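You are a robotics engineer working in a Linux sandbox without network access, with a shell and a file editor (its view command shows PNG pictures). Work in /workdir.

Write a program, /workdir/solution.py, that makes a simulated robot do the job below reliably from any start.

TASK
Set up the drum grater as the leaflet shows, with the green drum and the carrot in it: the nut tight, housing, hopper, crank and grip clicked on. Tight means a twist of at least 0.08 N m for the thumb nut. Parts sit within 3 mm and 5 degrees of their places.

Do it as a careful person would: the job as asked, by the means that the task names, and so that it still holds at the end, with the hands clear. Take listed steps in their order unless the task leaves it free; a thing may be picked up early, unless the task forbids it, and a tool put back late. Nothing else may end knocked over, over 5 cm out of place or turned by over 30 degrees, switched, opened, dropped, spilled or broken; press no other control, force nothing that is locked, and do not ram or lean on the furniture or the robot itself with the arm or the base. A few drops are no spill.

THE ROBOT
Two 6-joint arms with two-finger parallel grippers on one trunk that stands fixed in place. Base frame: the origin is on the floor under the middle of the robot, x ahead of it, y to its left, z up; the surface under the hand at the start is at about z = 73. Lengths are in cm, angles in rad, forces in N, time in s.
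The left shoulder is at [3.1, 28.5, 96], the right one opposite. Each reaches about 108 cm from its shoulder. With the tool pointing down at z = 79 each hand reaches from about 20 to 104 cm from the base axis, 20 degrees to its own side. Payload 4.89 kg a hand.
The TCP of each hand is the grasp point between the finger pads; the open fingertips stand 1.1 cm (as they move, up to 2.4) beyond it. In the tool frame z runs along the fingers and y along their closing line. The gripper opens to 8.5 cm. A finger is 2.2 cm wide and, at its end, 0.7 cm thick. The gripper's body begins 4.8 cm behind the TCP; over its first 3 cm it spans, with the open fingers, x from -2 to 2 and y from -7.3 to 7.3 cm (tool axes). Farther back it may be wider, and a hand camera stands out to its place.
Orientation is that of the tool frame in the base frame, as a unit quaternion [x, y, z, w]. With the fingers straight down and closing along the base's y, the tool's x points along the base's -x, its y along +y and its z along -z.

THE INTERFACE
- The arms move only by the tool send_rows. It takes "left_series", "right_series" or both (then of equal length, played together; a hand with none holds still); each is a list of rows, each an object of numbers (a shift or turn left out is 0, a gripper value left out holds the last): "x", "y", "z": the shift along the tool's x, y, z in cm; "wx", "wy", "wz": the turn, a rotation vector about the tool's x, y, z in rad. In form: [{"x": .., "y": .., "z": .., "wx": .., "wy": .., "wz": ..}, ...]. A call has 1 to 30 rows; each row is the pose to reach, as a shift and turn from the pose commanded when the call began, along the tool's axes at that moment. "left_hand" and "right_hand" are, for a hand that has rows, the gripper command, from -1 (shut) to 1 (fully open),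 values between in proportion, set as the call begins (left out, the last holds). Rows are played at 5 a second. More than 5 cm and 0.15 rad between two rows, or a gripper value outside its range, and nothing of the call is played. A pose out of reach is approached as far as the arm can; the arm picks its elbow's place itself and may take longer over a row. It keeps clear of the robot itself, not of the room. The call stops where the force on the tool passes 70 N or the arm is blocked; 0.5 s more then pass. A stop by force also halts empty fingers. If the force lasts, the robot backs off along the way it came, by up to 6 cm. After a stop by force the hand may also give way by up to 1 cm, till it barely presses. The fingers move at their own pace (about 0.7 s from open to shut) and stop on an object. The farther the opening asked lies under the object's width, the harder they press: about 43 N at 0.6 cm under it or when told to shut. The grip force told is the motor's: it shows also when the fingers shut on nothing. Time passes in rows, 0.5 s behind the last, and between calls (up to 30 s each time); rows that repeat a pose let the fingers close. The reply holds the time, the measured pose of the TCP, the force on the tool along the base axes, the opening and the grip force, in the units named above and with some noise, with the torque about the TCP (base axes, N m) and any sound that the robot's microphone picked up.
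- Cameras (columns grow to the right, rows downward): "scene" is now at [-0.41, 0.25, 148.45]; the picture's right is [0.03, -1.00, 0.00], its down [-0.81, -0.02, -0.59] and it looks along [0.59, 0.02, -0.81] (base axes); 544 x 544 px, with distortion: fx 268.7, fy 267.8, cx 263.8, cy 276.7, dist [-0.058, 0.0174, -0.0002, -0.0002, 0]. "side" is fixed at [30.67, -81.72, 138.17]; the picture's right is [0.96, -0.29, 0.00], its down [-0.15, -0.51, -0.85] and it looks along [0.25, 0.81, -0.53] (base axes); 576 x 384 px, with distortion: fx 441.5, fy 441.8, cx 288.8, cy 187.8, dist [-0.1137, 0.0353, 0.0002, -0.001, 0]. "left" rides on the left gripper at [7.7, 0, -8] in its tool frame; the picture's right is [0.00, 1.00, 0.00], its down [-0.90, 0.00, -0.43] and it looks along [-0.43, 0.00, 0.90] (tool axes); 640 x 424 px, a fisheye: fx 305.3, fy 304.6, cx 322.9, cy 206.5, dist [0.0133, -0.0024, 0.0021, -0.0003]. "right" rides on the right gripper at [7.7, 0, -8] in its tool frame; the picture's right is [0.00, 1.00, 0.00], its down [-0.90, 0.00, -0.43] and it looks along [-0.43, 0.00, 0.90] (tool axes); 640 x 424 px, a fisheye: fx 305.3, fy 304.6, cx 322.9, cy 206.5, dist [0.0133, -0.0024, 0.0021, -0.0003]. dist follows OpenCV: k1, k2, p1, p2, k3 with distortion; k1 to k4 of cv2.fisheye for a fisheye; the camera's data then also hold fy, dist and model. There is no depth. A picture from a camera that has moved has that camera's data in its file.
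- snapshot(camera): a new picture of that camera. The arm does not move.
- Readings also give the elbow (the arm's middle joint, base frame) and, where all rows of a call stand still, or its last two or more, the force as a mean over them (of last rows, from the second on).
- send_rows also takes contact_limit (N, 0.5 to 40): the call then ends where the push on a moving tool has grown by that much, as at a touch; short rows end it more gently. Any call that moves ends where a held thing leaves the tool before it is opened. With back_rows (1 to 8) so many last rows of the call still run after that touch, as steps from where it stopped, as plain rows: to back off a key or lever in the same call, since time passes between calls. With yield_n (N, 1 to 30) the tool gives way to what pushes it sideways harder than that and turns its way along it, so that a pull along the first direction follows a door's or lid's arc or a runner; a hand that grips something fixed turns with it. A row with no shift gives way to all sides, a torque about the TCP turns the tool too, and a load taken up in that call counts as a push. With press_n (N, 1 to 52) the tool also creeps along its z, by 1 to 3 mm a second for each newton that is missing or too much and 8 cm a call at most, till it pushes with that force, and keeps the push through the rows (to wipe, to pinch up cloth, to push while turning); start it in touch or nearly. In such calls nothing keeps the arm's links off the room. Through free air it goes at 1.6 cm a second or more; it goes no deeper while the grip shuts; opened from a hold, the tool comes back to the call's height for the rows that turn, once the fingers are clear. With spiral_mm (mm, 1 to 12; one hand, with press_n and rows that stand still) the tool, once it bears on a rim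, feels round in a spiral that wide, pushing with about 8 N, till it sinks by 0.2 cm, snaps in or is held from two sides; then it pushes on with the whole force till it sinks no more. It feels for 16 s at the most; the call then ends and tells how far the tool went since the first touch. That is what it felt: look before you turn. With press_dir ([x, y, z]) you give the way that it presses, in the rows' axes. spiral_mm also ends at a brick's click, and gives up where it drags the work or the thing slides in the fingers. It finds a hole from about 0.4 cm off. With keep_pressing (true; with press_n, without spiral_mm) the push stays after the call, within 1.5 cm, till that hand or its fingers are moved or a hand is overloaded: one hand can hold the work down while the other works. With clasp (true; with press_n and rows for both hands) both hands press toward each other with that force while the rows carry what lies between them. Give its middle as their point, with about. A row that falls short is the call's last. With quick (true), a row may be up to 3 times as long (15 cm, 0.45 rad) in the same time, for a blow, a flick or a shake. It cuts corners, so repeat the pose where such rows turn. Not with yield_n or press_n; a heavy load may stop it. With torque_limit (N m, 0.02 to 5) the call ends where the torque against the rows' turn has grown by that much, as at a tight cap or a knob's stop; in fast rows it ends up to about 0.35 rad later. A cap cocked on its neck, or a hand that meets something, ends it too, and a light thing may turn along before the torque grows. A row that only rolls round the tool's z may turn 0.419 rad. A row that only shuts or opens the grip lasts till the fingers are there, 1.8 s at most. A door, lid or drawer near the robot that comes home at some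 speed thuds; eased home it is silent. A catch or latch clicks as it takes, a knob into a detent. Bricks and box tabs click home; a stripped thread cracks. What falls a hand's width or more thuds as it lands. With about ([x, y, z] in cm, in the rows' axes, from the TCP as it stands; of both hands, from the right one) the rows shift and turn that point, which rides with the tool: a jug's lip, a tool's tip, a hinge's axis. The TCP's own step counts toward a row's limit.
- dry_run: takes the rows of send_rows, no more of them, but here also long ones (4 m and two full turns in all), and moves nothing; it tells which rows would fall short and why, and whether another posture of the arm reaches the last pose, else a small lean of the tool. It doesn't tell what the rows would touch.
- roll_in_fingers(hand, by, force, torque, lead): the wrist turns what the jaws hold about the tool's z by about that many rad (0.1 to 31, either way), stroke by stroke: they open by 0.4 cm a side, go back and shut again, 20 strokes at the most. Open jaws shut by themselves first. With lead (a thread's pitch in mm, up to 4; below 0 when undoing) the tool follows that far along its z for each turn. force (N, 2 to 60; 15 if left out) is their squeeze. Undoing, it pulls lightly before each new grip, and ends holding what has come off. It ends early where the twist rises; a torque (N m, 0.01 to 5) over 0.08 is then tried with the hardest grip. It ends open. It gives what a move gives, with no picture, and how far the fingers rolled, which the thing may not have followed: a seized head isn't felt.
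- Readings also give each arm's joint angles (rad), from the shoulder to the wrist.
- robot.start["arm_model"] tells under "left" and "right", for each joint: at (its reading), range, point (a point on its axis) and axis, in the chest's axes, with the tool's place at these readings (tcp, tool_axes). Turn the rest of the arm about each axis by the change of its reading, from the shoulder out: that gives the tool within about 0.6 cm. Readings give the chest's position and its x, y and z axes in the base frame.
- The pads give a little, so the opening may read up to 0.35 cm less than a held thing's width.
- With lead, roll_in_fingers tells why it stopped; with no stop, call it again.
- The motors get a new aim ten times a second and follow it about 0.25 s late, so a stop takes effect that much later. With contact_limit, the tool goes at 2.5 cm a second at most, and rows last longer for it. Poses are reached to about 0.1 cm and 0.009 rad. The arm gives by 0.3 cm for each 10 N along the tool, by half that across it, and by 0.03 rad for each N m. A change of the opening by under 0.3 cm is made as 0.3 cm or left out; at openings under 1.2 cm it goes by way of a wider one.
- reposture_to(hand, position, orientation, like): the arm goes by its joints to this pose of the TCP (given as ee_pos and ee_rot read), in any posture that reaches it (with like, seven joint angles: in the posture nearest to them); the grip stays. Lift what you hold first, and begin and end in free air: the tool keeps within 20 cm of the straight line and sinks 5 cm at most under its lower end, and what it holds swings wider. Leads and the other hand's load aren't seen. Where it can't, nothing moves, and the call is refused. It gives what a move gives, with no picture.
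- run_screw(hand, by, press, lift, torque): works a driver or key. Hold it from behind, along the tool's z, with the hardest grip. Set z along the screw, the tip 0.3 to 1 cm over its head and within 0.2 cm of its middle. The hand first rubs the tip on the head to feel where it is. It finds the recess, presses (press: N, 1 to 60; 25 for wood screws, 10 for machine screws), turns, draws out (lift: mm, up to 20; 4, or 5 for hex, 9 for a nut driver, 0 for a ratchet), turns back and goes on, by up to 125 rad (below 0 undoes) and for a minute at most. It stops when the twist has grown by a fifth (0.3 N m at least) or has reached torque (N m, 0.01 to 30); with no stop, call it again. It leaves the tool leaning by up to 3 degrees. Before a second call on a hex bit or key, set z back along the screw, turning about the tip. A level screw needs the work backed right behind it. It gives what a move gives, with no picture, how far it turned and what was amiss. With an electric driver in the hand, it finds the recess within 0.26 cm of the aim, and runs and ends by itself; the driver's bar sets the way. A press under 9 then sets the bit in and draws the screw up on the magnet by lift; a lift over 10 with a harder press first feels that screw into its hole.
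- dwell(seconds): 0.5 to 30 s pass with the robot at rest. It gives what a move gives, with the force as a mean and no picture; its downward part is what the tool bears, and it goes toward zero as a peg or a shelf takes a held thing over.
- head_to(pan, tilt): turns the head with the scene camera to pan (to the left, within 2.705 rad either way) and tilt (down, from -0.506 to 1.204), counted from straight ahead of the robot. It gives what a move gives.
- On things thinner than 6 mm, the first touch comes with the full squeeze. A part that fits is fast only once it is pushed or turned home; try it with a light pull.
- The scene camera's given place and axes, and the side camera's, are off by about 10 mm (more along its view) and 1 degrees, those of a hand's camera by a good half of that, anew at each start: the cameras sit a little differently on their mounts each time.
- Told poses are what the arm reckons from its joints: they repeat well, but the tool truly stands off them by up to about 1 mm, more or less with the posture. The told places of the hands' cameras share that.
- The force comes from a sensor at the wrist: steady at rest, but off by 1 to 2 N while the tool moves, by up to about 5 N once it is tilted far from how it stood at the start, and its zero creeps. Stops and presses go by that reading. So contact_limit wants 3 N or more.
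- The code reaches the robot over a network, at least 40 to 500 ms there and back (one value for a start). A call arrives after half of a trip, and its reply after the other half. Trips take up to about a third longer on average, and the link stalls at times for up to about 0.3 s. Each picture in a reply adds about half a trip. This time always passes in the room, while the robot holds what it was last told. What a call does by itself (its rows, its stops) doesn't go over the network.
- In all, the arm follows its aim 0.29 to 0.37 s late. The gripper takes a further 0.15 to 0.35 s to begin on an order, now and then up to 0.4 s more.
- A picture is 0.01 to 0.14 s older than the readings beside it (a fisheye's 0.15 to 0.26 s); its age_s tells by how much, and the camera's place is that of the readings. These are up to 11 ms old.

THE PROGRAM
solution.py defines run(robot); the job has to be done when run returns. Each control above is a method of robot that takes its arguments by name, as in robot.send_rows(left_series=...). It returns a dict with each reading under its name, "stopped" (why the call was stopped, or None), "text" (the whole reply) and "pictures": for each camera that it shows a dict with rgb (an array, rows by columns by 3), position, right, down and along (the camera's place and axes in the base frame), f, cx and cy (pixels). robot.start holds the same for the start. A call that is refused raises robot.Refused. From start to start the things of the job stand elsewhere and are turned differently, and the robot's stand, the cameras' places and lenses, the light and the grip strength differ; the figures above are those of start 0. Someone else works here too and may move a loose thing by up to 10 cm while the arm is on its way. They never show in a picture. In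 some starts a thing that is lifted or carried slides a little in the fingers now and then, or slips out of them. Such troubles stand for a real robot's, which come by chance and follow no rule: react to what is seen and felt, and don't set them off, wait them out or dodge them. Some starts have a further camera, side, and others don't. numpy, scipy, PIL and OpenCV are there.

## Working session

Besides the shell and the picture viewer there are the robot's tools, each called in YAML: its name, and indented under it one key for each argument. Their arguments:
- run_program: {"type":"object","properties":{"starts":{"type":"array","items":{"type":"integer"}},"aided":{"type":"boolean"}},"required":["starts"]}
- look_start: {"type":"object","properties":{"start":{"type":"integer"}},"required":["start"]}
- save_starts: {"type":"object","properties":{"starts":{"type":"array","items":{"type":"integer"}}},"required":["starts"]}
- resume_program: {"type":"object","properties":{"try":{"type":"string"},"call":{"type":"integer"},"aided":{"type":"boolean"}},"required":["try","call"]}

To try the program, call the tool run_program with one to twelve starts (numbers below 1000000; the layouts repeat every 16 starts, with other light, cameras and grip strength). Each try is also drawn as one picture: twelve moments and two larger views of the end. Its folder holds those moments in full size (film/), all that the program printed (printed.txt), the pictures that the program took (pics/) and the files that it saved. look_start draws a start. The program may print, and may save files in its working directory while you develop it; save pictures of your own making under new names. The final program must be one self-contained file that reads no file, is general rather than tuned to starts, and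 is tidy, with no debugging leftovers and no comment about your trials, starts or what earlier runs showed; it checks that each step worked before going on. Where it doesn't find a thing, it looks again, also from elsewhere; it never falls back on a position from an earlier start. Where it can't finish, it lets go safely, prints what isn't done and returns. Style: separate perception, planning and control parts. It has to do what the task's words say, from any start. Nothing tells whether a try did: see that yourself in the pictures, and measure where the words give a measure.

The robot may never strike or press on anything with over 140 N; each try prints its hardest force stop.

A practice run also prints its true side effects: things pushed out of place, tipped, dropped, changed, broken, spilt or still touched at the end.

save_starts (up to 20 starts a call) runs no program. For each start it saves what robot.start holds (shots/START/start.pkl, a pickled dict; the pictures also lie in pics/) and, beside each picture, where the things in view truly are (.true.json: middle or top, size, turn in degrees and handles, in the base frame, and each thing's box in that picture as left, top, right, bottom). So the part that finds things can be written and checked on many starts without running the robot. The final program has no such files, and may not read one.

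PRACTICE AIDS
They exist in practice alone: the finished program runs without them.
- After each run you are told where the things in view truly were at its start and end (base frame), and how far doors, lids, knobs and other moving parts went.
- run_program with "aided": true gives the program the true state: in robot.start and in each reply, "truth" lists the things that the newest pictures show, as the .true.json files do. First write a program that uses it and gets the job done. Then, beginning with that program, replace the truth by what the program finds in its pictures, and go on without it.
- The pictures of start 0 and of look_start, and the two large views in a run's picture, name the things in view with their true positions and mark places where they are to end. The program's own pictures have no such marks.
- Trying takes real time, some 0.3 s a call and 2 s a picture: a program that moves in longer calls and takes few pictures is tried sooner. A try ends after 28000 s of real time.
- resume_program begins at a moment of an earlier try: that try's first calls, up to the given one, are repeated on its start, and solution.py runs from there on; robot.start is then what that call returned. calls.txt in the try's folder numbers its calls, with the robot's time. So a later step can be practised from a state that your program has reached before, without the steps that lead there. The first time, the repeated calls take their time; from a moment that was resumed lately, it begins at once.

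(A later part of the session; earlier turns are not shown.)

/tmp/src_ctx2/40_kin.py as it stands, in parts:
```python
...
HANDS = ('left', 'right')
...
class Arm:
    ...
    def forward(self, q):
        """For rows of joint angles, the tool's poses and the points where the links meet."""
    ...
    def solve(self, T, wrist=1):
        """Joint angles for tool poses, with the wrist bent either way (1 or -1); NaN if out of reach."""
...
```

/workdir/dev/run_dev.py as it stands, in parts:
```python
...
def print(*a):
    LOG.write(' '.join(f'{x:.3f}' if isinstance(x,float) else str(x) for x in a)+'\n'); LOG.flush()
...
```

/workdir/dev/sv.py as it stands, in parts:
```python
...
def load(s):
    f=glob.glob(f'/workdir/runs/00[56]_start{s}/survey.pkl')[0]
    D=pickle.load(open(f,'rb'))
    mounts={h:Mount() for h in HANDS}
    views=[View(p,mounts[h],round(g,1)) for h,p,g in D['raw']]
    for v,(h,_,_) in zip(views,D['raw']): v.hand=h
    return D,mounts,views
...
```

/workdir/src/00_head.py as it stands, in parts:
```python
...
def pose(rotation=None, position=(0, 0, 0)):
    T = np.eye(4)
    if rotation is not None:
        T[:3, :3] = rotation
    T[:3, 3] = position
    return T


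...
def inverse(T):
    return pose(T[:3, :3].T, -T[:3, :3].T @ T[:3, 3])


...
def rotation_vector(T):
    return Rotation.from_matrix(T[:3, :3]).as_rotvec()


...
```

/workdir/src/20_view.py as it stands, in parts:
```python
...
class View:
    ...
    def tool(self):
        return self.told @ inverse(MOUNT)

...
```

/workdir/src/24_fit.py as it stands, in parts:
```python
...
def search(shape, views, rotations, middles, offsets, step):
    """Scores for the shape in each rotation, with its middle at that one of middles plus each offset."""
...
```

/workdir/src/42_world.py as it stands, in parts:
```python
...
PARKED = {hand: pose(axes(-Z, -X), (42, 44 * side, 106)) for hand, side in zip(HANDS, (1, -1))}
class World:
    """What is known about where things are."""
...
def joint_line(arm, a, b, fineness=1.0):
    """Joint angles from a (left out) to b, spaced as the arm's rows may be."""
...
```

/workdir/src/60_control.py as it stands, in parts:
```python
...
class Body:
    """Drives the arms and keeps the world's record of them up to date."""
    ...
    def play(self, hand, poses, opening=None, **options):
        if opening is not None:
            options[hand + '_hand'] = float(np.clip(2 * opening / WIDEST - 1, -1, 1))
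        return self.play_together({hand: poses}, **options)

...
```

```bash
cd /workdir; cat src/10_solid.py src/12_parts.py; cat dev/sv.py dev/t7.py dev/sub.py
```

```text
# ---------------------------------------------------------------- shapes

class Solid:
    """A turned or four-sided body, given by its outline around its own z axis.

    The outline lists (radius, z) or (half x, half y, z), anticlockwise: outward along the
    bottom, up the outside, and inward along the top. It has one colour, or one for each stretch."""

    def __init__(self, outline, colour, at=None, sides=32):
        rows = np.array(outline, float)
        if rows.shape[1] == 2:
            a = np.arange(sides) * 2 * np.pi / sides
            ring = np.column_stack([np.cos(a), np.sin(a)]) * (1 + (np.pi / sides) ** 2 / 3)
            rows = rows[:, [0, 0, 1]]
        else:
            ring = np.array([[1, -1], [1, 1], [-1, 1], [-1, -1]], float)
        corners = np.zeros((len(rows), len(ring), 3))
        corners[..., :2] = rows[:, None, :2] * ring
        corners[..., 2] = rows[:, None, 2]
        self.corners = corners if at is None else carry(at, corners)
        self.closed = np.array_equal(rows[0], rows[-1])
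        self.colour = colour
        ahead = np.roll(self.corners, -1, axis=1)
        self.quads = np.stack([self.corners[:-1], ahead[:-1], ahead[1:], self.corners[1:]], axis=2)
        normals = np.cross(self.quads[:, :, 2] - self.quads[:, :, 0], self.quads[:, :, 3] - self.quads[:, :, 1])
        self.normals = normals / np.linalg.norm(normals, axis=2, keepdims=True)

    def moved(self, T):
        solid = copy.copy(self)
        solid.corners, solid.quads, solid.normals = carry(T, self.corners), carry(T, self.quads), self.normals @ T[:3, :3].T
        return solid

    def edges(self):
        """Both ends of every edge and the normals of the two faces that meet in it."""
        quads, normals = self.quads, self.normals
        first = 0 if self.closed else 1
        below = np.roll(normals, 1, axis=0)
        around = np.stack([quads[:, :, 0], quads[:, :, 1], normals, below], axis=2)[first:]
        upward = np.stack([quads[:, :, 0], quads[:, :, 3], normals, np.roll(normals, 1, axis=1)], axis=2)
        upward = upward[np.linalg.norm(upward[:, :, 2] - upward[:, :, 3], axis=2) > 1e-6]
        return np.concatenate([around.reshape(-1, 4, 3), upward])


def skin_points(quads, spacing):
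    """Points all over some four-cornered faces, about a spacing apart."""
    points = []
    for a, b, c, d in quads:
        u, v = (np.linspace(0, 1, 2 + int(max(np.linalg.norm(p), np.linalg.norm(q)) / spacing))[:, None]
                for p, q in ((b - a, c - d), (d - a, c - b)))
        points.append(((a + u * (b - a)) * (1 - v[:, None]) + (d + u * (c - d)) * v[:, None]).reshape(-1, 3))
    points = np.concatenate(points)
    return points[np.unique(np.round(points / spacing), axis=0, return_index=True)[1]]


class Shape:
    """Solids joined into one part, with points along its edges and over its surface."""

    def __init__(self, solids, spacing=0.3, folds=1):
        self.solids, self.folds = solids, folds
        quads = np.concatenate([s.quads.reshape(-1, 4, 3) for s in solids])
        normals = np.concatenate([s.normals.reshape(-1, 3) for s in solids])
        colours = np.concatenate([np.resize(s.colour, len(s.normals)).repeat(s.normals.shape[1]) for s in solids])
        self.quads, self.quad_normals = quads, normals
        self.corners = np.unique(quads.reshape(-1, 3).round(3), axis=0)
        self.centre = (self.corners.min(0) + self.corners.max(0)) / 2
        self.radius = float(np.linalg.norm(self.corners - self.centre, axis=1).max())
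        self._sample_edges(np.concatenate([s.edges() for s in solids]), spacing)
        self._sample_faces(quads, normals, colours)
        self.skin = skin_points(quads, max(0.35, spacing))
        self._sketches = {}

    def _sample_edges(self, edges, spacing):
        lengths = np.linalg.norm(edges[:, 1] - edges[:, 0], axis=1)
        counts = np.maximum(1, np.round(lengths / spacing)).astype(int)
        index = np.repeat(np.arange(len(edges)), counts)
        share = (np.concatenate([np.arange(n) for n in counts]) + 0.5) / counts[index]
        edges = edges[index]
        self.edge_points = edges[:, 0] + share[:, None] * (edges[:, 1] - edges[:, 0])
        self.edge_ways = (edges[:, 1] - edges[:, 0]) / np.maximum(lengths[index, None], 1e-9)
        self.edge_faces = edges[:, 2:]
        self.edge_lengths = lengths[index] / counts[index] / spacing
        self.edge_sharp = np.sum(edges[:, 2] * edges[:, 3], axis=1) < np.cos(40 * DEG)

    def _sample_faces(self, quads, normals, colours, count=400):
        area = np.linalg.norm(np.cross(quads[:, 2] - quads[:, 0], quads[:, 3] - quads[:, 1]), axis=1)
        random = np.random.default_rng(0)
        index = random.choice(len(quads), count, p=area / area.sum())
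        u, v = random.uniform(0.1, 0.9, (2, count, 1))
        q = quads[index]
        self.face_points = (q[:, 0] * (1 - u) + q[:, 1] * u) * (1 - v) + (q[:, 3] * (1 - u) + q[:, 2] * u) * v
        self.face_normals, self.face_colours = normals[index], colours[index]

    def hides(self, eye, points, margin=0.12):
        """Which points lie behind this shape as seen from the eye, all in the shape's frame."""
        quads = (self.quads - eye).astype(np.float32)
        depth = np.sum(quads[:, 0] * self.quad_normals, axis=1)
        quads, normals, depth = quads[depth < 0], self.quad_normals[depth < 0], depth[depth < 0]
        rays = points - eye
        far = np.linalg.norm(rays, axis=1)
        rays = (rays / far[:, None]).astype(np.float32)
        walls = np.cross(quads, np.roll(quads, -1, axis=1))
        walls /= np.maximum(np.linalg.norm(walls, axis=2, keepdims=True), 1e-9)
        inside = (rays @ walls.transpose(1, 2, 0)).max(axis=0) < 1e-6
        ray, quad = np.nonzero(inside)
        slope = np.sum(rays[ray] * normals[quad], axis=1)
        before = (slope * far[ray] - depth[quad] < -0.01) & (slope * (far[ray] - margin) < depth[quad])
        hidden = np.zeros(len(points), bool)
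        hidden[ray[before]] = True
        return hidden

    def seen_edges(self, eye):
        """The edge points that show from the eye, and how much each of them counts."""
        facing = np.einsum('ijk,ik->ij', self.edge_faces, eye - self.edge_points) > 0
        outline = facing[:, 0] != facing[:, 1]
        index = np.nonzero(outline | (self.edge_sharp & facing[:, 0]))[0]
        index = index[~self.hides(eye, self.edge_points[index])]
        return index, np.where(outline[index], 1.0, 0.5) * self.edge_lengths[index]

    def seen_faces(self, eye):
        rays = eye - self.face_points
        facing = np.sum(self.face_normals * rays, axis=1) > 0.25 * np.linalg.norm(rays, axis=1)
        index = np.nonzero(facing)[0]
        return index[~self.hides(eye, self.face_points[index])]

    def sketch(self, direction):
        """A fixed number of edge points and of coloured face points that show from one of DIRECTIONS."""
        if direction not in self._sketches:
            eye = self.centre + DIRECTIONS[direction] * max(22, 3 * self.radius)
            edges, weights = self.seen_edges(eye)
            edges = edges[np.searchsorted(np.cumsum(weights), (np.arange(56) + 0.5) / 56 * weights.sum())]
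            faces = self.seen_faces(eye)
            coloured = faces[self.face_colours[faces] != ANY]
            self._sketches[direction] = edges, np.resize(coloured if len(coloured) else faces, 20)
        return self._sketches[direction]


def sphere(count):
    """Directions spread evenly over all sides."""
    z = 1 - (2 * np.arange(count) + 1) / count
    a = np.arange(count) * np.pi * (3 - np.sqrt(5))
    return np.column_stack([np.sqrt(1 - z * z) * np.cos(a), np.sqrt(1 - z * z) * np.sin(a), z])


DIRECTIONS = sphere(300)


RED, GREEN, YELLOW, ORANGE, BLACK, WOOD, PALE, CUT, ANY = range(9)


def block(a, b, bottom, top, colour, at=None):
    return Solid([(0, 0, bottom), (a, b, bottom), (a, b, top), (0, 0, top)], colour, at)


def sleeve(inner, outer, bottom, top, colour, at=None):
    return Solid([(*inner, bottom), (*outer, bottom), (*outer, top), (*inner, top), (*inner, bottom)], colour, at)


def drum_shape(colour):
    return Shape([
        sleeve((2.41,), (2.88,), 0, 1.2, colour),
        Solid([(0, 8.1), (2.5, 8.1), (2.5, 1.2), (2.59, 1.2), (2.59, 8.18), (0, 8.18)], ANY),
        Solid([(0, 8.18), (2.56, 8.18), (2.53, 8.7), (2.38, 8.8), (0.73, 8.8), (0.73, 10.6), (0, 10.6)], colour),
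        block(0.5, 0.5, 10.6, 11.66, colour),
        Solid([(0, 11.66), (0.37, 11.66), (0.37, 12.68), (0.25, 12.8), (0, 12.8)], ANY, sides=16)], 0.25, 4)


def stand_shape():
    arc = np.linspace(0, np.pi / 2, 4)
    plate = ([(0, 0, 0.23)] + [(8.48 + 0.47 * np.sin(a), 4.99 + 0.47 * np.sin(a), 0.7 - 0.47 * np.cos(a)) for a in arc]
             + [(8.48 + 0.47 * np.cos(a), 4.99 + 0.47 * np.cos(a), 1.15 + 0.47 * np.sin(a)) for a in arc] + [(0, 0, 1.62)])
    return Shape([
        Solid(plate, RED, shift(-4.48, 0, 0)),
        sleeve((3.3,), (3.65,), 1.62, 1.95, RED, shift(-7.48, 0, 0)),
        block(1.39, 1.29, 1.62, 6.97, RED),
        Solid([(0, 0, 6.97), (1.2, 0.79, 6.97), (1.2, 0.79, 8.58), (1.02, 0.61, 8.9), (0, 0, 8.9)], ANY)], 0.4)


ROUND = 24   # a turned part looks the same after any turn; this many of them are tried
SHAPES = {
    'stand': stand_shape(),
    'bowl': Shape([Solid([(0, 0), (3.09, 0), (3.67, 1.9), (4.5, 4.0), (4.22, 4.0), (2.79, 0.42), (0, 0.42)],
                         PALE, sides=48)], 0.4, ROUND),
    'housing': Shape([
        Solid([(2.7, -4.0), (3.02, -4.0), (3.02, 4.47), (1.24, 4.47), (1.24, 3.65), (2.7, 3.65), (2.7, -4.0)],
              RED, pose(axes(X, Y))),
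        sleeve((1.7, 1.7), (1.98, 1.98), 2.15, 8.24, RED),
        sleeve((1.4, 0.98), (1.83, 1.4), -5.22, -2.7, RED, shift(0.48, 0, 0))], 0.3),
    'drum': drum_shape(GREEN),
    'spare drum': drum_shape(YELLOW),
    'bush': Shape([Solid([(0.79, 0), (1.15, 0), (1.15, 0.82), (1.59, 0.82), (1.59, 1.59), (0.79, 1.59), (0.79, 0)],
                         PALE)], 0.2, ROUND),
    'crank': Shape([
        sleeve((0.55, 0.55), (0.98, 0.98), 0, 1.19, PALE),
        block(3.1, 0.49, 0, 0.7, PALE, shift(4.08, 0, 0)),
        Solid([(0, 0.7), (0.37, 0.7), (0.37, 2.58), (0.25, 2.78), (0, 2.78)], PALE, shift(6.4, 0, 0), 16)], 0.2),
    'nut': Shape([Solid([(0, 1.2), (0.4, 1.2), (0.4, 0), (1.36, 0), (1.42, 0.22), (1.42, 0.93), (1.3, 1.56),
                         (0, 1.75)], RED)], 0.2, ROUND),
    'grip': Shape([Solid([(0, 2.2), (0.45, 2.2), (0.54, 0), (0.83, 0), (1.03, 0.3), (1.02, 1.8), (1.1, 2.88),
                          (0.69, 3.52), (0, 3.52)], BLACK)], 0.2, ROUND),
    'hopper': Shape([Solid([(2.14, 2.14, 0), (2.34, 2.34, 0), (2.34, 2.34, 1.3), (2.9, 2.9, 3.57), (2.64, 2.64, 3.57),
                            (1.74, 1.74, 1.2), (2.14, 2.14, 1.2), (2.14, 2.14, 0)], PALE)], 0.3, 4),
    'carrot': Shape([Solid([(0, 0), (1.37, 0), (1.42, 0.28), (1.42, 3.3), (1.37, 3.58), (0, 3.58)],
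                           [CUT, ORANGE, ORANGE, ORANGE, CUT])], 0.25, ROUND),
    'pusher': Shape([
        block(1.59, 1.59, 0, 6.1, WOOD),
        Solid([(0, 6.1), (0.8, 6.1), (0.8, 6.4), (1.25, 6.8), (1.31, 7.2), (1.32, 7.7), (1.18, 8.1), (0.76, 8.36),
               (0, 8.43)], WOOD, sides=24)], 0.3, 4),
    'drum rack': Shape([block(3.0, 0.45, 0, 2.5, WOOD, shift(0, y, 0)) for y in (2.7, 6.8)]),
    'crank rack': Shape([block(4.2, 0.4, 0, 0.8, WOOD, shift(3.1, 0, 0))]),
    'pot': Shape([Solid([(0, 0), (12.3, 0), (12.3, 14), (15.6, 14), (15.6, 18), (12.3, 20), (3, 24.5), (0, 24.5)], ANY)], 1.5),
    'leaflet': Shape([block(21, 14.85, -0.1, 0.1, ANY, shift(0, 0, 0.6) @ turn(X * 60 * DEG) @ shift(0, 14.85, 0))], 1.0),
}

HOUSING_ON_STAND = shift(-0.48, 0, 12.2)
SHAPES['stand with housing'] = Shape(SHAPES['stand'].solids + [s.moved(HOUSING_ON_STAND) for s in SHAPES['housing'].solids], 0.35)

# The directions in a part that can point upward while it lies at rest, the usual ones first.
RESTS = {
    'stand': [Z],
    'bowl': [Z, -Z],
    'housing': [unit([0, 1, -0.123]), unit([0, -1, -0.123]), X, -X, Z, -Z],
    'drum': [X, unit([1, 1, 0]), Z], 'spare drum': [X, Z],
    'bush': [Z, -Z, X],
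    'crank': [Z, unit([-0.08, 1, 0]), unit([-0.08, -1, 0]), unit([0.27, 0, -1])],
    'nut': [Z, -Z, X],
    'grip': [unit([1, 0, 0.03]), Z, -Z],
    'hopper': [Z, -Z, unit([1, 0, 0.155])],
    'carrot': [Z, X, -Z],
    'pusher': [Z, X],
}
RESTING_ON = {'drum': 1.1, 'spare drum': 1.1, 'crank': 0.8}   # how far their racks hold them off the board

BOARD_MIDDLE, BOARD_HALF, BOARD_THICK = np.array([-5.0, -4.5]), np.array([43.0, 18.0]), 1.2   # in the stand's frame
PLATE_MIDDLE, PLATE_HALF, PLATE_TOP = np.array([-4.48, 0]), np.array([8.95, 5.46]), 1.62
WIDEST = 8.5


def fingertip(gap):
    """How far the fingertips stand beyond the TCP at this opening."""
    return float(np.sqrt(5.715 ** 2 - (gap / 2 - 0.49) ** 2) - 3.27)


@functools.lru_cache(maxsize=None)
def gripper_boxes(gap):
    """The gripper at an opening, as boxes (pose, half sizes) in the tool frame; the pads come first."""
    half, tip = gap / 2, fingertip(gap)

    def box(x, y, z):
        return shift(np.mean([x, y, z], axis=1)), np.ptp([x, y, z], axis=1) / 2

    def link(width, thick, a, b):
        a, b = np.array([0, *a]), np.array([0, *b])
        return pose(axes(b - a, X), (a + b) / 2), np.array([width, thick, np.linalg.norm(b - a) / 2 + 0.6 * thick])

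    knee = (5.4 + 0.31 * half, -5.8 - 0.56 * half)
    finger = [box((-1.1, 1.1), (half, half + 0.75), (tip - 3.8, tip)),
              box((-0.95, 0.95), (half + 0.7, half + 1.35), (tip - 3.8, tip - 0.5)),
              link(1.95, 0.65, (1.27, -7.5), (half + 0.8, tip - 4.3)),
              link(1.4, 0.85, knee, (half + 2.3, tip - 4.5))]
    mirror = turn(Z * np.pi)
    return [b for T, size in finger for b in ((T, size), (mirror @ T, size))] + [
        box((-1.5, 1.5), (-2.3, 2.3), (-7.5, -4.7)),
        box((-1.9, 1.9), (-7.3, 7.3), (-9.7, -7.2)),
        box((-3.4, 3.4), (-3.4, 3.4), (-14, -9.7)),
        box((-5.7, -3), (-1.7, 1.7), (-11.6, -7.9)),
        box((3.5, 7), (-1, 1), (-12.4, -10)),
        box((6.3, 9.9), (-1.9, 1.9), (-11.4, -8))]


BOX_CORNERS = np.array(list(itertools.product((-1, 1), repeat=3)), float)
exec(open('/workdir/dev/lib.py').read())
def truth(s):
    T={}
    for f in glob.glob(f'/workdir/shots/{s%16}/pics/*.true.json'):
        for t in json.load(open(f))['things']: T[t['name']]=t
    return T
NAMES={'bowl':'catch bowl','drum':'green grating drum','spare drum':'yellow grating drum','bush':'white bush','carrot':'carrot piece','pusher':'wooden pusher','housing':'grater housing','crank':'grater crank','nut':'thumb nut','grip':'black crank grip','hopper':'grater hopper','stand':'grater stand','leaflet':'grater leaflet','pot':'stock pot'}
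def load(s):
    f=glob.glob(f'/workdir/runs/00[56]_start{s}/survey.pkl')[0]
    D=pickle.load(open(f,'rb'))
    mounts={h:Mount() for h in HANDS}
    views=[View(p,mounts[h],round(g,1)) for h,p,g in D['raw']]
    for v,(h,_,_) in zip(views,D['raw']): v.hand=h
    return D,mounts,views
def loadcal(s):
    D,mounts,views=load(s)
    T,err=pickle.load(open(f'/workdir/dev/cal{s}.pkl','rb'))
    for h in mounts: mounts[h].error=err[h]
    for v in views: v.balance(board_points(T))
    w=World(D['start']); w.board=w.poses['stand']=T; w.level=T[2,3]
    for h in HANDS: w.joints[h]=np.array(D['start'][h+'_joint angles'])[[0,1,3,4,5,6]]; w.gaps[h]=8.5
    return w,mounts,views
def loadrun(run,ck='end'):
    R=pickle.load(open(f'/workdir/runs/{run}/raw.pkl','rb')); D=pickle.load(open(f'/workdir/runs/{run}/ck_{ck}.pkl','rb'))
    w=World.__new__(World); w.__dict__.update(D['world']); arms={}
    for h,d in w.arms.items(): arms[h]=Arm.__new__(Arm); arms[h].__dict__.update(d)
    w.arms=arms; mounts={h:Mount() for h in HANDS}
    for h in HANDS: mounts[h].error=R['mounts'][h]
    V={}
    for n,h,p,g in R['raw']:
        V[n]=View(p,mounts[h],round(g,1)); V[n].balance(board_points(w.stand))
    return w,V
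def rel(A,B):
    D=inverse(A)@B; return D[:3,3], (rotation_vector(D)/DEG).round(1)
exec(open('/workdir/dev/sv.py').read())
def desc(p):
    if p[1] is None: return 'NONE'
    h=p[1]; to=p[2] if isinstance(p[2],str) else 'down(up%s)'%np.round(p[2].part[2,:3],1)
    return f'c{p[0]:.1f} {h.hand[0]}{h.grasp.tilt}w{h.grasp.width:.1f}>{to}'
def full(w,n):
    """follows a plan to the seat"""
    out=[]; T=w.poses[n]; st=w.steadying; t=time.time(); h=None
    for k in range(4):
        p=plan_transfer(w,n)
        if p[0]>9 and w.steadying:
            w.steadying=False; p=plan_transfer(w,n); out.append('(free)')
        out.append(desc(p))
        if p[1] is None: break
        if p[2]=='seat': h=p[1]; break
        if p[2]=='other hand':
            c,show,h=plan_handover(w,n,p[1].hand,p[1].grasp); out.append(f'{h.hand[0]}{h.grasp.tilt}w{h.grasp.width:.1f} o{h.opening:.1f} c{c:.1f} ang{angle_between(show.tool[:3,2],h.tool[:3,2])/DEG:.0f}'); break
        w.poses[n]=p[2].part
    w.steadying=st
    if h: h=seat_site(Space(w,h.hand,[n],making_way=True),n,[h.grasp]).best()
    if h and n=='nut': out.append(str(np.round(free_turn(Space(w,'right',['nut']),shift(-SEATS[n].way(w))@h.tool,SEATS[n].way(w),SEATS[n].home(w)[:3,3],h.opening),1)))
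    w.poses[n]=T
    return ' '.join(out)+f' {time.time()-t:.0f}s',h
def staged(s,upto=None,quiet=False):
    w,mounts,views=loadcal(s); w.poses=pickle.load(open(f'dev/inv{s}.pkl','rb'))
    w.poses['pot']=w.stand@shift(48,29,-1.2)
    for h in HANDS: w.joints[h]=w.arms[h].solve(PARKED[h])[0]; w.tools[h]=PARKED[h]
    out=[]
    for n in SEATS:
        if n=='hopper': w.steadying=False
        if n==upto: return w
        if n=='drum' or not quiet:
            d,h=full(w,n); out.append(f'{n} {d}')
        if n=='drum':
            w.steadying=True; w.tools['left']=h.tool; w.joints['left']=w.arms['left'].solve(h.tool)[0]; w.gaps['left']=5.7
        w.poses[n]=SEATS[n].home(w); w.fitted.append(n)
    print(s,' | '.join(out),flush=True)
if __name__=='__main__':
    for s in map(int,sys.argv[1:]): staged(s)
def sub(p,*pairs):
    p='/workdir/'+p; s=open(p).read()
    for a,b in pairs:
        assert a in s,(p,a)
        s=s.replace(a,b)
    open(p,'w').write(s)
def between(p,a,b,new):
    p='/workdir/'+p; s=open(p).read(); i=s.index(a); j=s.index(b,i) if b else len(s)
    open(p,'w').write(s[:i]+new+s[j:])
```

```bash
cd /workdir; cat > /tmp/dry.py <<'EOF'
import pickle,time
def run(robot):
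    w=World(robot.start); body=Body(robot,w)
    for h in HANDS:
        arm=w.arms[h]; s=w.joints[h]; e=arm.solve(PARKED[h])[0]
        body.play(h,arm.forward(np.concatenate([joint_line(arm,s,e),[e]]))[0])
    rng=np.random.default_rng(1); out=[]; t0=time.time()
    while len(out)<400 and time.time()-t0<400:
        h=HANDS[len(out)%2]; arm=w.arms[h]; sd=1 if h=='left' else -1
        R=Rotation.random(random_state=rng.integers(1<<30)).as_matrix()
        if R[2,2]>0.1: continue
        T=pose(R,(rng.uniform(40,85),sd*rng.uniform(-25,40),rng.uniform(80,100)))
        e=arm.solve(T)[0]
        if np.isnan(e).any(): continue
        if len(out)>100 and abs(e[4]-1.57)<0.7 and rng.random()<0.8: continue
        s=w.joints[h]; q=s+np.linspace(0,1,31)[1:,None]*(e-s)
        steps=inverse(body.tool(h))@arm.forward(q)[0]
        rows=[dict(zip(('x','y','z','wx','wy','wz'),map(float,[*P[:3,3],*rotation_vector(P)]))) for P in steps]
        try: r=robot.dry_run(**{h+'_series':rows})
        except robot.Refused as ex: r={'text':'REFUSED '+str(ex)}
        out.append((h,q,{k:v for k,v in r.items() if k!='pictures'}))
    pickle.dump(dict(out=out,start={k:v for k,v in robot.start.items() if k!='pictures'}),open('dry.pkl','wb'))
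    print(len(out),time.time()-t0); print(out[0][2])
EOF
dev/build.sh /tmp/dry.py; cat dev/build.sh
```

```text
#!/bin/bash
# usage: build.sh [extra file appended]
cd /workdir; cat src/[0-9]*.py > solution.py; for f in "$@"; do cat $f >> solution.py; done; python3 -m py_compile solution.py
```

run_program:
  starts: [53]

```text
start 53: the program ran to its end; ended at 79 s after 402 calls; force stops 0; side effects: none; picture: runs/018_start53/film.png
truly, at the start (base frame, cm): catch bowl middle [58.3, 2.3, 76.2], turned -72.0 degrees; green grating drum middle [49.7, 20.9, 78.2], turned 163.0 degrees; white bush middle [87.8, -23.9, 75.0], turned -22.0 degrees; carrot piece middle [48.6, 32.4, 76.0], turned -82.0 degrees; wooden pusher middle [57.7, 22.2, 78.4], turned 170.0 degrees; grater housing middle [91.8, 7.4, 76.8], turned 91.0 degrees; grater crank middle [91.9, -18.5, 76.4], turned -45.0 degrees; thumb nut middle [82.6, -15.2, 75.1], turned 166.0 degrees; black crank grip middle [87.2, -4.4, 75.3], turned -104.0 degrees; grater hopper middle [97.0, -14.4, 76.0], turned 144.0 degrees; yellow grating drum middle [43.0, 14.2, 78.2], turned -145.0 degrees; grater stand middle [73.5, 6.3, 78.6], turned -45.0 degrees; grey parts board middle [69.9, 3.5, 74.9], turned -45.0 degrees; grater leaflet middle [79.1, 43.3, 86.3], turned -49.0 degrees
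truly, at the end (base frame, cm): catch bowl middle [58.3, 2.3, 76.2], turned -72.0 degrees; green grating drum middle [49.7, 20.9, 78.2], turned 163.0 degrees; white bush middle [87.8, -23.9, 75.0], turned -22.0 degrees; carrot piece middle [48.6, 32.4, 76.0], turned -82.0 degrees; wooden pusher middle [57.7, 22.2, 78.4], turned 170.0 degrees; grater housing middle [91.8, 7.4, 76.8], turned 91.0 degrees; grater crank middle [91.9, -18.5, 76.4], turned -45.0 degrees; thumb nut middle [82.6, -15.2, 75.1], turned 166.0 degrees; black crank grip middle [87.2, -4.4, 75.3], turned -104.0 degrees; grater hopper middle [97.0, -14.4, 76.0], turned 144.0 degrees; yellow grating drum middle [43.0, 14.2, 78.2], turned -145.0 degrees; grater leaflet middle [79.1, 43.3, 86.3], turned -49.0 degrees
400 135.54089951515198
{'stopped': None, 'text': 'every row is in reach', 'every row is in reach': ''}
```

```bash
cd /workdir; cat > /tmp/a.py <<'EOF'
exec(open('/workdir/dev/lib.py').read())
import re,collections
D=pickle.load(open('runs/018_start53/dry.pkl','rb')); w=World(D['start'])
C=collections.Counter(re.sub(r'[-\d.]+','#',o[2]['text'])[:200] for o in D['out'])
for k,v in C.most_common(12): print(v,k)
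n=0
for h,q,r in D['out']:
    if 'every row' not in r['text'] and n<6: print(h,q[-1].round(2),r); n+=1
EOF
OPENBLAS_NUM_THREADS=1 python3 /tmp/a.py
```

```text
351 every row is in reach
5 right hand would fall short: row # (row #: the arm would meet the robot's body; short by # cm and # rad; no clear posture reaches the last pose from here; it does with the tool turned by [#, #, #] rad
4 left hand would fall short: row #, #, #, # (row #: joint # at its end (# is at the shoulder); short by # cm and # rad; another posture of the arm reaches the last pose)
3 left hand would fall short: row # (row #: the arm would meet the robot's body; short by # cm and # rad; no clear posture reaches the last pose from here; it does with the tool turned by [#, #, #] rad 
3 right hand would fall short: row # (row #: joint # at its end (# is at the shoulder); short by # cm and # rad; another posture of the arm reaches the last pose)
2 right hand would fall short: row #, #, # (row #: joint # at its end (# is at the shoulder); short by # cm and # rad; another posture of the arm reaches the last pose)
2 left hand would fall short: row #, #, # (row #: joint # at its end (# is at the shoulder); short by # cm and # rad; another posture of the arm reaches the last pose)
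2 left hand would fall short: row #, #, # (row #: the arm would meet the robot's body; short by # cm and # rad; no clear posture reaches the last pose from here; it does with the tool turned by [#, #, #
2 left hand would fall short: row #, #, #, #, # (row #: the arm would meet the robot's body; short by # cm and # rad; no clear posture reaches the last pose from here; it does with the tool turned by [#
2 left hand would fall short: row # (row #: joint # at its end (# is at the shoulder); short by # cm and # rad; another posture of the arm reaches the last pose)
2 left hand would fall short: row #, # (row #: joint # at its end (# is at the shoulder); short by # cm and # rad; another posture of the arm reaches the last pose)
1 right hand would fall short: row #, # (row #: joint # at its end (# is at the shoulder); short by # cm and # rad; another posture of the arm reaches the last pose)
right [-0.26  0.81  1.7   0.96  0.58  2.34] {'stopped': None, 'text': 'right hand would fall short: row 28, 29, 30 (row 28: joint 6 at its end (1 is at the shoulder); short by 0.1 cm and 0.733 rad; another posture of the arm reaches the last pose)', 'right hand would fall short': 'row 28, 29, 30 (row 28: joint 6 at its end (1 is at the shoulder); short by 0.1 cm and 0.733 rad; another posture of the arm reaches the last pose)'}
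left [-0.35  0.79  1.51  0.58  0.68  2.13] {'stopped': None, 'text': 'left hand would fall short: row 28, 29, 30 (row 28: joint 6 at its end (1 is at the shoulder); short by 0.2 cm and 0.925 rad; another posture of the arm reaches the last pose)', 'left hand would fall short': 'row 28, 29, 30 (row 28: joint 6 at its end (1 is at the shoulder); short by 0.2 cm and 0.925 rad; another posture of the arm reaches the last pose)'}
left [ 1.03  1.17  1.71  4.43  2.07 -1.95] {'stopped': None, 'text': "left hand would fall short: row 30 (row 30: the arm would meet the robot's body; short by 0.6 cm and 0.017 rad; no clear posture reaches the last pose from here; it does with the tool turned by [-0.052, -0.087, -0.244] rad about the base axes)", 'left hand would fall short': "row 30 (row 30: the arm would meet the robot's body; short by 0.6 cm and 0.017 rad; no clear posture reaches the last pose from here; it does with the tool turned by [-0.052, -0.087, -0.244] rad about the base axes)"}
right [ 1.    0.97  1.8   3.94  1.99 -2.57] {'stopped': None, 'text': 'right hand would fall short: row 29, 30 (row 29: joint 6 at its end (1 is at the shoulder); short by 0.5 cm and 0.75 rad; another posture of the arm reaches the last pose)', 'right hand would fall short': 'row 29, 30 (row 29: joint 6 at its end (1 is at the shoulder); short by 0.5 cm and 0.75 rad; another posture of the arm reaches the last pose)'}
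left [ 0.67  0.31  2.06  2.85  1.5  -2.89] {'stopped': None, 'text': 'left hand would fall short: row 27, 28, 29, 30 (row 27: joint 6 at its end (1 is at the shoulder); short by 0.3 cm and 0.524 rad; another posture of the arm reaches the last pose)', 'left hand would fall short': 'row 27, 28, 29, 30 (row 27: joint 6 at its end (1 is at the shoulder); short by 0.3 cm and 0.524 rad; another posture of the arm reaches the last pose)'}
right [0.4  0.72 1.29 1.66 2.6  0.59] {'stopped': None, 'text': "right hand would fall short: row 30 (row 30: the arm would meet the robot's body; short by 0.4 cm and 0.017 rad; no clear posture reaches the last pose from here; it does with the tool turned by [-0.157, 0.07, -0.192] rad about the base axes)", 'right hand would fall short': "row 30 (row 30: the arm would meet the robot's body; short by 0.4 cm and 0.017 rad; no clear posture reaches the last pose from here; it does with the tool turned by [-0.157, 0.07, -0.192] rad about the base axes)"}
```

```bash
cd /workdir; cat > /tmp/a.py <<'EOF'
exec(open('/workdir/dev/lib.py').read())
import re,collections
D=pickle.load(open('runs/018_start53/dry.pkl','rb')); w=World(D['start'])
print(D['out'][0][1][0].round(2),D['out'][1][1][0].round(2))
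L=[]
for h,q,r in D['out']:
    if 'every row' not in r['text']:
        m=re.search(r'\(row (\d+): ([^;]*); short by ([\d.]+) cm and ([\d.]+)',r['text'])
        if not m: print(r['text']); continue
        k=int(m[1])-1; L.append((m[2][:12],h,k,q[k].round(2),m[3],m[4],q[-1].round(2)))
for l in sorted(L,key=lambda l:(l[0],l[3][4])): print(*l)
ok=np.array([q[-1] for h,q,r in D['out'] if 'every row' in r['text']])
print(ok.min(0),ok.max(0)); print(ok[np.argsort(-ok[:,4])[:15]].round(2))
EOF
OPENBLAS_NUM_THREADS=1 python3 /tmp/a.py
```

```text
[-0.39 -0.33  2.05  1.68  1.61 -0.35] [-0.42 -0.32  2.08  1.8   1.53 -0.33]
joint 3 at i left 28 [ 0.41  0.97  1.34  2.88  0.58 -2.49] 1.2 2.339 [ 0.44  1.01  1.31  2.92  0.55 -2.56]
joint 3 at i right 29 [ 0.73  1.12  1.11  2.96  2.3  -2.8 ] 2.6 4.573 [ 0.73  1.12  1.11  2.96  2.3  -2.8 ]
joint 3 at i right 29 [ 0.4   1.17  0.72  1.61  2.36 -2.72] 2.4 5.445 [ 0.4   1.17  0.72  1.61  2.36 -2.72]
joint 6 at i left 23 [-0.33  0.8   1.26  0.85  0.43  2.06] 0.2 0.524 [-0.3   1.09  1.05  0.64  0.14  2.69]
joint 6 at i right 27 [-0.27  0.73  1.73  1.01  0.64  2.15] 0.1 0.733 [-0.26  0.81  1.7   0.96  0.58  2.34]
joint 6 at i left 28 [-0.11  1.08  1.82  4.08  0.67 -2.71] 0.2 0.349 [-0.1   1.13  1.81  4.16  0.64 -2.79]
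joint 6 at i left 27 [-0.36  0.72  1.55  0.65  0.74  1.96] 0.2 0.925 [-0.35  0.79  1.51  0.58  0.68  2.13]
joint 6 at i right 25 [ 0.2   0.84  1.56  3.77  0.9  -2.51] 0.4 0.559 [ 0.3   1.02  1.48  4.09  0.8  -2.83]
joint 6 at i left 26 [ 0.55  1.    1.57  3.95  1.45 -2.59] 0.5 0.663 [ 0.66  1.15  1.51  4.19  1.44 -2.83]
joint 6 at i left 26 [ 0.56  0.24  2.06  2.73  1.51 -2.65] 0.3 0.524 [ 0.67  0.31  2.06  2.85  1.5  -2.89]
joint 6 at i left 27 [ 0.42  0.87  0.97  1.75  1.69 -2.78] 0.3 0.436 [ 0.48  0.96  0.89  1.75  1.7  -2.95]
joint 6 at i left 29 [ 0.4   0.6   1.35  1.69  1.93 -2.74] 0.4 0.471 [ 0.4   0.6   1.35  1.69  1.93 -2.74]
joint 6 at i right 28 [ 0.95  0.92  1.81  3.86  1.98 -2.5 ] 0.5 0.75 [ 1.    0.97  1.8   3.94  1.99 -2.57]
joint 6 at i right 27 [ 0.66  0.92  1.46  3.72  1.98 -2.82] 0.3 0.471 [ 0.73  1.01  1.42  3.86  2.   -2.99]
joint 6 at i right 22 [ 0.54  0.7   1.29  0.89  2.14 -2.26] 0.4 0.89 [ 0.83  1.03  1.05  0.63  2.31 -2.82]
joint 6 at i left 24 [ 0.6   0.3   1.73  1.53  2.25 -2.48] 0.3 0.611 [ 0.8   0.44  1.65  1.49  2.39 -2.89]
joint 6 at i right 29 [ 0.9   0.74  1.5   1.52  2.33 -1.97] 0.5 0.942 [ 0.9   0.74  1.5   1.52  2.33 -1.97]
joint 6 at i left 26 [ 0.6   0.37  1.99  2.44  2.34 -2.7 ] 0.2 0.401 [ 0.71  0.46  1.98  2.52  2.43 -2.95]
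joint 6 at i right 24 [ 0.74  0.68  1.36  1.72  2.49 -2.28] 0.5 0.611 [ 0.97  0.89  1.22  1.73  2.68 -2.65]
joint 6 at i left 26 [ 0.81  0.81  1.16  2.11  2.51 -2.51] 0.4 0.489 [ 0.95  0.94  1.06  2.16  2.61 -2.74]
joint 6 at i left 21 [ 0.42  0.8   1.12  0.79  2.55 -2.24] 0.4 0.593 [ 0.73  1.22  0.78  0.45  2.91 -2.9 ]
joint 6 at i left 29 [ 0.52  0.87  1.34  1.44  2.56 -2.29] 0.3 0.541 [ 0.52  0.87  1.34  1.44  2.56 -2.29]
joint 6 at i left 22 [ 0.44  0.07  2.11  1.46  2.58 -2.37] 0.2 0.524 [ 0.7   0.21  2.12  1.39  2.89 -2.96]
joint 6 at i left 25 [ 0.74  0.59  1.89  1.78  2.58 -2.07] 0.3 0.663 [ 0.92  0.74  1.86  1.79  2.74 -2.32]
joint 6 at i left 29 [ 0.99  0.55  1.73  1.3   2.76 -1.49] 0.4 0.663 [ 0.99  0.55  1.73  1.3   2.76 -1.49]
the arm woul right 12 [-0.38  0.42  2.26  0.68  1.13 -0.17] 1.6 0.175 [-0.3   1.45  2.49 -0.66  0.56  0.19]
the arm woul left 29 [ 1.03  1.17  1.71  4.43  2.07 -1.95] 0.6 0.017 [ 1.03  1.17  1.71  4.43  2.07 -1.95]
the arm woul right 29 [ 0.99  1.11  0.69  1.07  2.35 -1.04] 1.6 0.035 [ 0.99  1.11  0.69  1.07  2.35 -1.04]
the arm woul left 25 [0.12 1.1  0.62 0.39 2.48 1.1 ] 0.6 0.017 [0.21 1.33 0.4  0.18 2.62 1.34]
the arm woul right 29 [0.42 1.03 1.08 2.38 2.55 1.21] 0.3 0.0 [0.42 1.03 1.08 2.38 2.55 1.21]
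the arm woul left 29 [ 0.46  0.79  1.53  0.59  2.56 -1.69] 0.4 1.449 [ 0.46  0.79  1.53  0.59  2.56 -1.69]
the arm woul right 24 [0.24 0.38 2.41 2.65 2.57 0.75] 0.3 0.035 [0.38 0.54 2.47 2.84 2.76 0.99]
the arm woul right 29 [0.4  0.72 1.29 1.66 2.6  0.59] 0.4 0.017 [0.4  0.72 1.29 1.66 2.6  0.59]
the arm woul left 29 [0.87 1.22 0.48 1.52 2.6  0.82] 2.6 0.035 [0.87 1.22 0.48 1.52 2.6  0.82]
the arm woul right 28 [ 0.58  0.37  1.76  1.71  2.6  -1.91] 0.9 0.052 [ 0.62  0.4   1.75  1.71  2.63 -1.96]
the arm woul right 25 [0.42 1.   1.26 2.78 2.61 0.62] 0.9 0.017 [0.55 1.22 1.13 2.94 2.77 0.78]
the arm woul right 29 [ 0.4   1.32  0.33  1.08  2.63 -1.95] 0.8 0.035 [ 0.4   1.32  0.33  1.08  2.63 -1.95]
the arm woul right 23 [ 0.52  0.89  0.97  1.21  2.64 -2.11] 2.4 0.105 [ 0.76  1.21  0.69  1.09  2.91 -2.53]
the arm woul left 27 [ 0.81  0.49  1.9   1.56  2.64 -1.8 ] 1.5 0.087 [ 0.9   0.55  1.89  1.55  2.72 -1.9 ]
the arm woul right 29 [ 1.02  0.87  1.58  2.85  2.65 -1.61] 2.3 0.052 [ 1.02  0.87  1.58  2.85  2.65 -1.61]
the arm woul right 27 [0.72 0.91 1.48 3.88 2.65 0.86] 0.4 0.017 [0.8  1.01 1.44 4.03 2.73 0.95]
the arm woul left 25 [0.74 0.75 1.98 3.59 2.67 0.82] 2.5 0.087 [0.93 0.92 1.96 3.88 2.84 1.01]
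the arm woul left 28 [0.62 0.83 1.43 2.2  2.69 1.69] 2.6 0.07 [0.65 0.87 1.41 2.22 2.73 1.76]
the arm woul left 27 [ 0.87  0.97  1.57  4.26  2.71 -0.22] 1.3 0.017 [ 0.96  1.06  1.53  4.44  2.79 -0.2 ]
the arm woul right 26 [ 0.45  0.99  1.11  0.86  2.72 -1.66] 2.2 0.087 [ 0.55  1.15  1.    0.76  2.85 -1.8 ]
the arm woul right 29 [0.29 0.79 1.92 3.45 2.74 2.94] 0.2 0.855 [0.29 0.79 1.92 3.45 2.74 2.94]
the arm woul right 27 [ 1.1   1.13  1.24  3.98  2.82 -1.32] 0.4 0.0 [ 1.21  1.23  1.18  4.15  2.91 -1.39]
the arm woul left 29 [ 0.51  1.17  1.55  4.3   2.85 -1.3 ] 1.3 0.017 [ 0.51  1.17  1.55  4.3   2.85 -1.3 ]
the arm woul right 29 [ 0.95  1.23  1.19  3.06  2.9  -1.07] 1.7 0.017 [ 0.95  1.23  1.19  3.06  2.9  -1.07]
[-0.968 -0.123  0.287 -0.032  0.043 -2.958] [1.117 1.602 2.655 4.687 2.916 3.   ]
[[ 0.56  0.64  2.5   3.25  2.92  0.43]
 [ 0.74  1.6   0.38  2.95  2.86  0.3 ]
 [ 0.47  1.08  1.8   3.85  2.86  2.49]
 [ 0.56  1.4   0.74  3.02  2.86  2.89]
 [ 0.84  1.1   1.39  3.76  2.8  -1.3 ]
 [ 0.22  1.15  0.51  0.23  2.78 -0.79]
 [ 0.85  0.82  1.52  0.89  2.78  2.79]
 [ 0.38  0.96  1.74  3.23  2.75 -2.95]
 [ 0.57  0.71  1.54  1.57  2.74  2.24]
 [ 0.46  1.03  1.91  4.37  2.73  2.16]
 [ 0.89  0.62  1.73  1.65  2.73 -0.76]
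 [ 0.66  0.64  2.34  3.31  2.72  0.6 ]
 [ 0.24  0.54  2.01  2.17  2.72 -1.  ]
 [ 0.85  0.82  1.08  1.51  2.7  -0.91]
 [ 0.83  0.83  1.14  0.77  2.7   2.06]]
```

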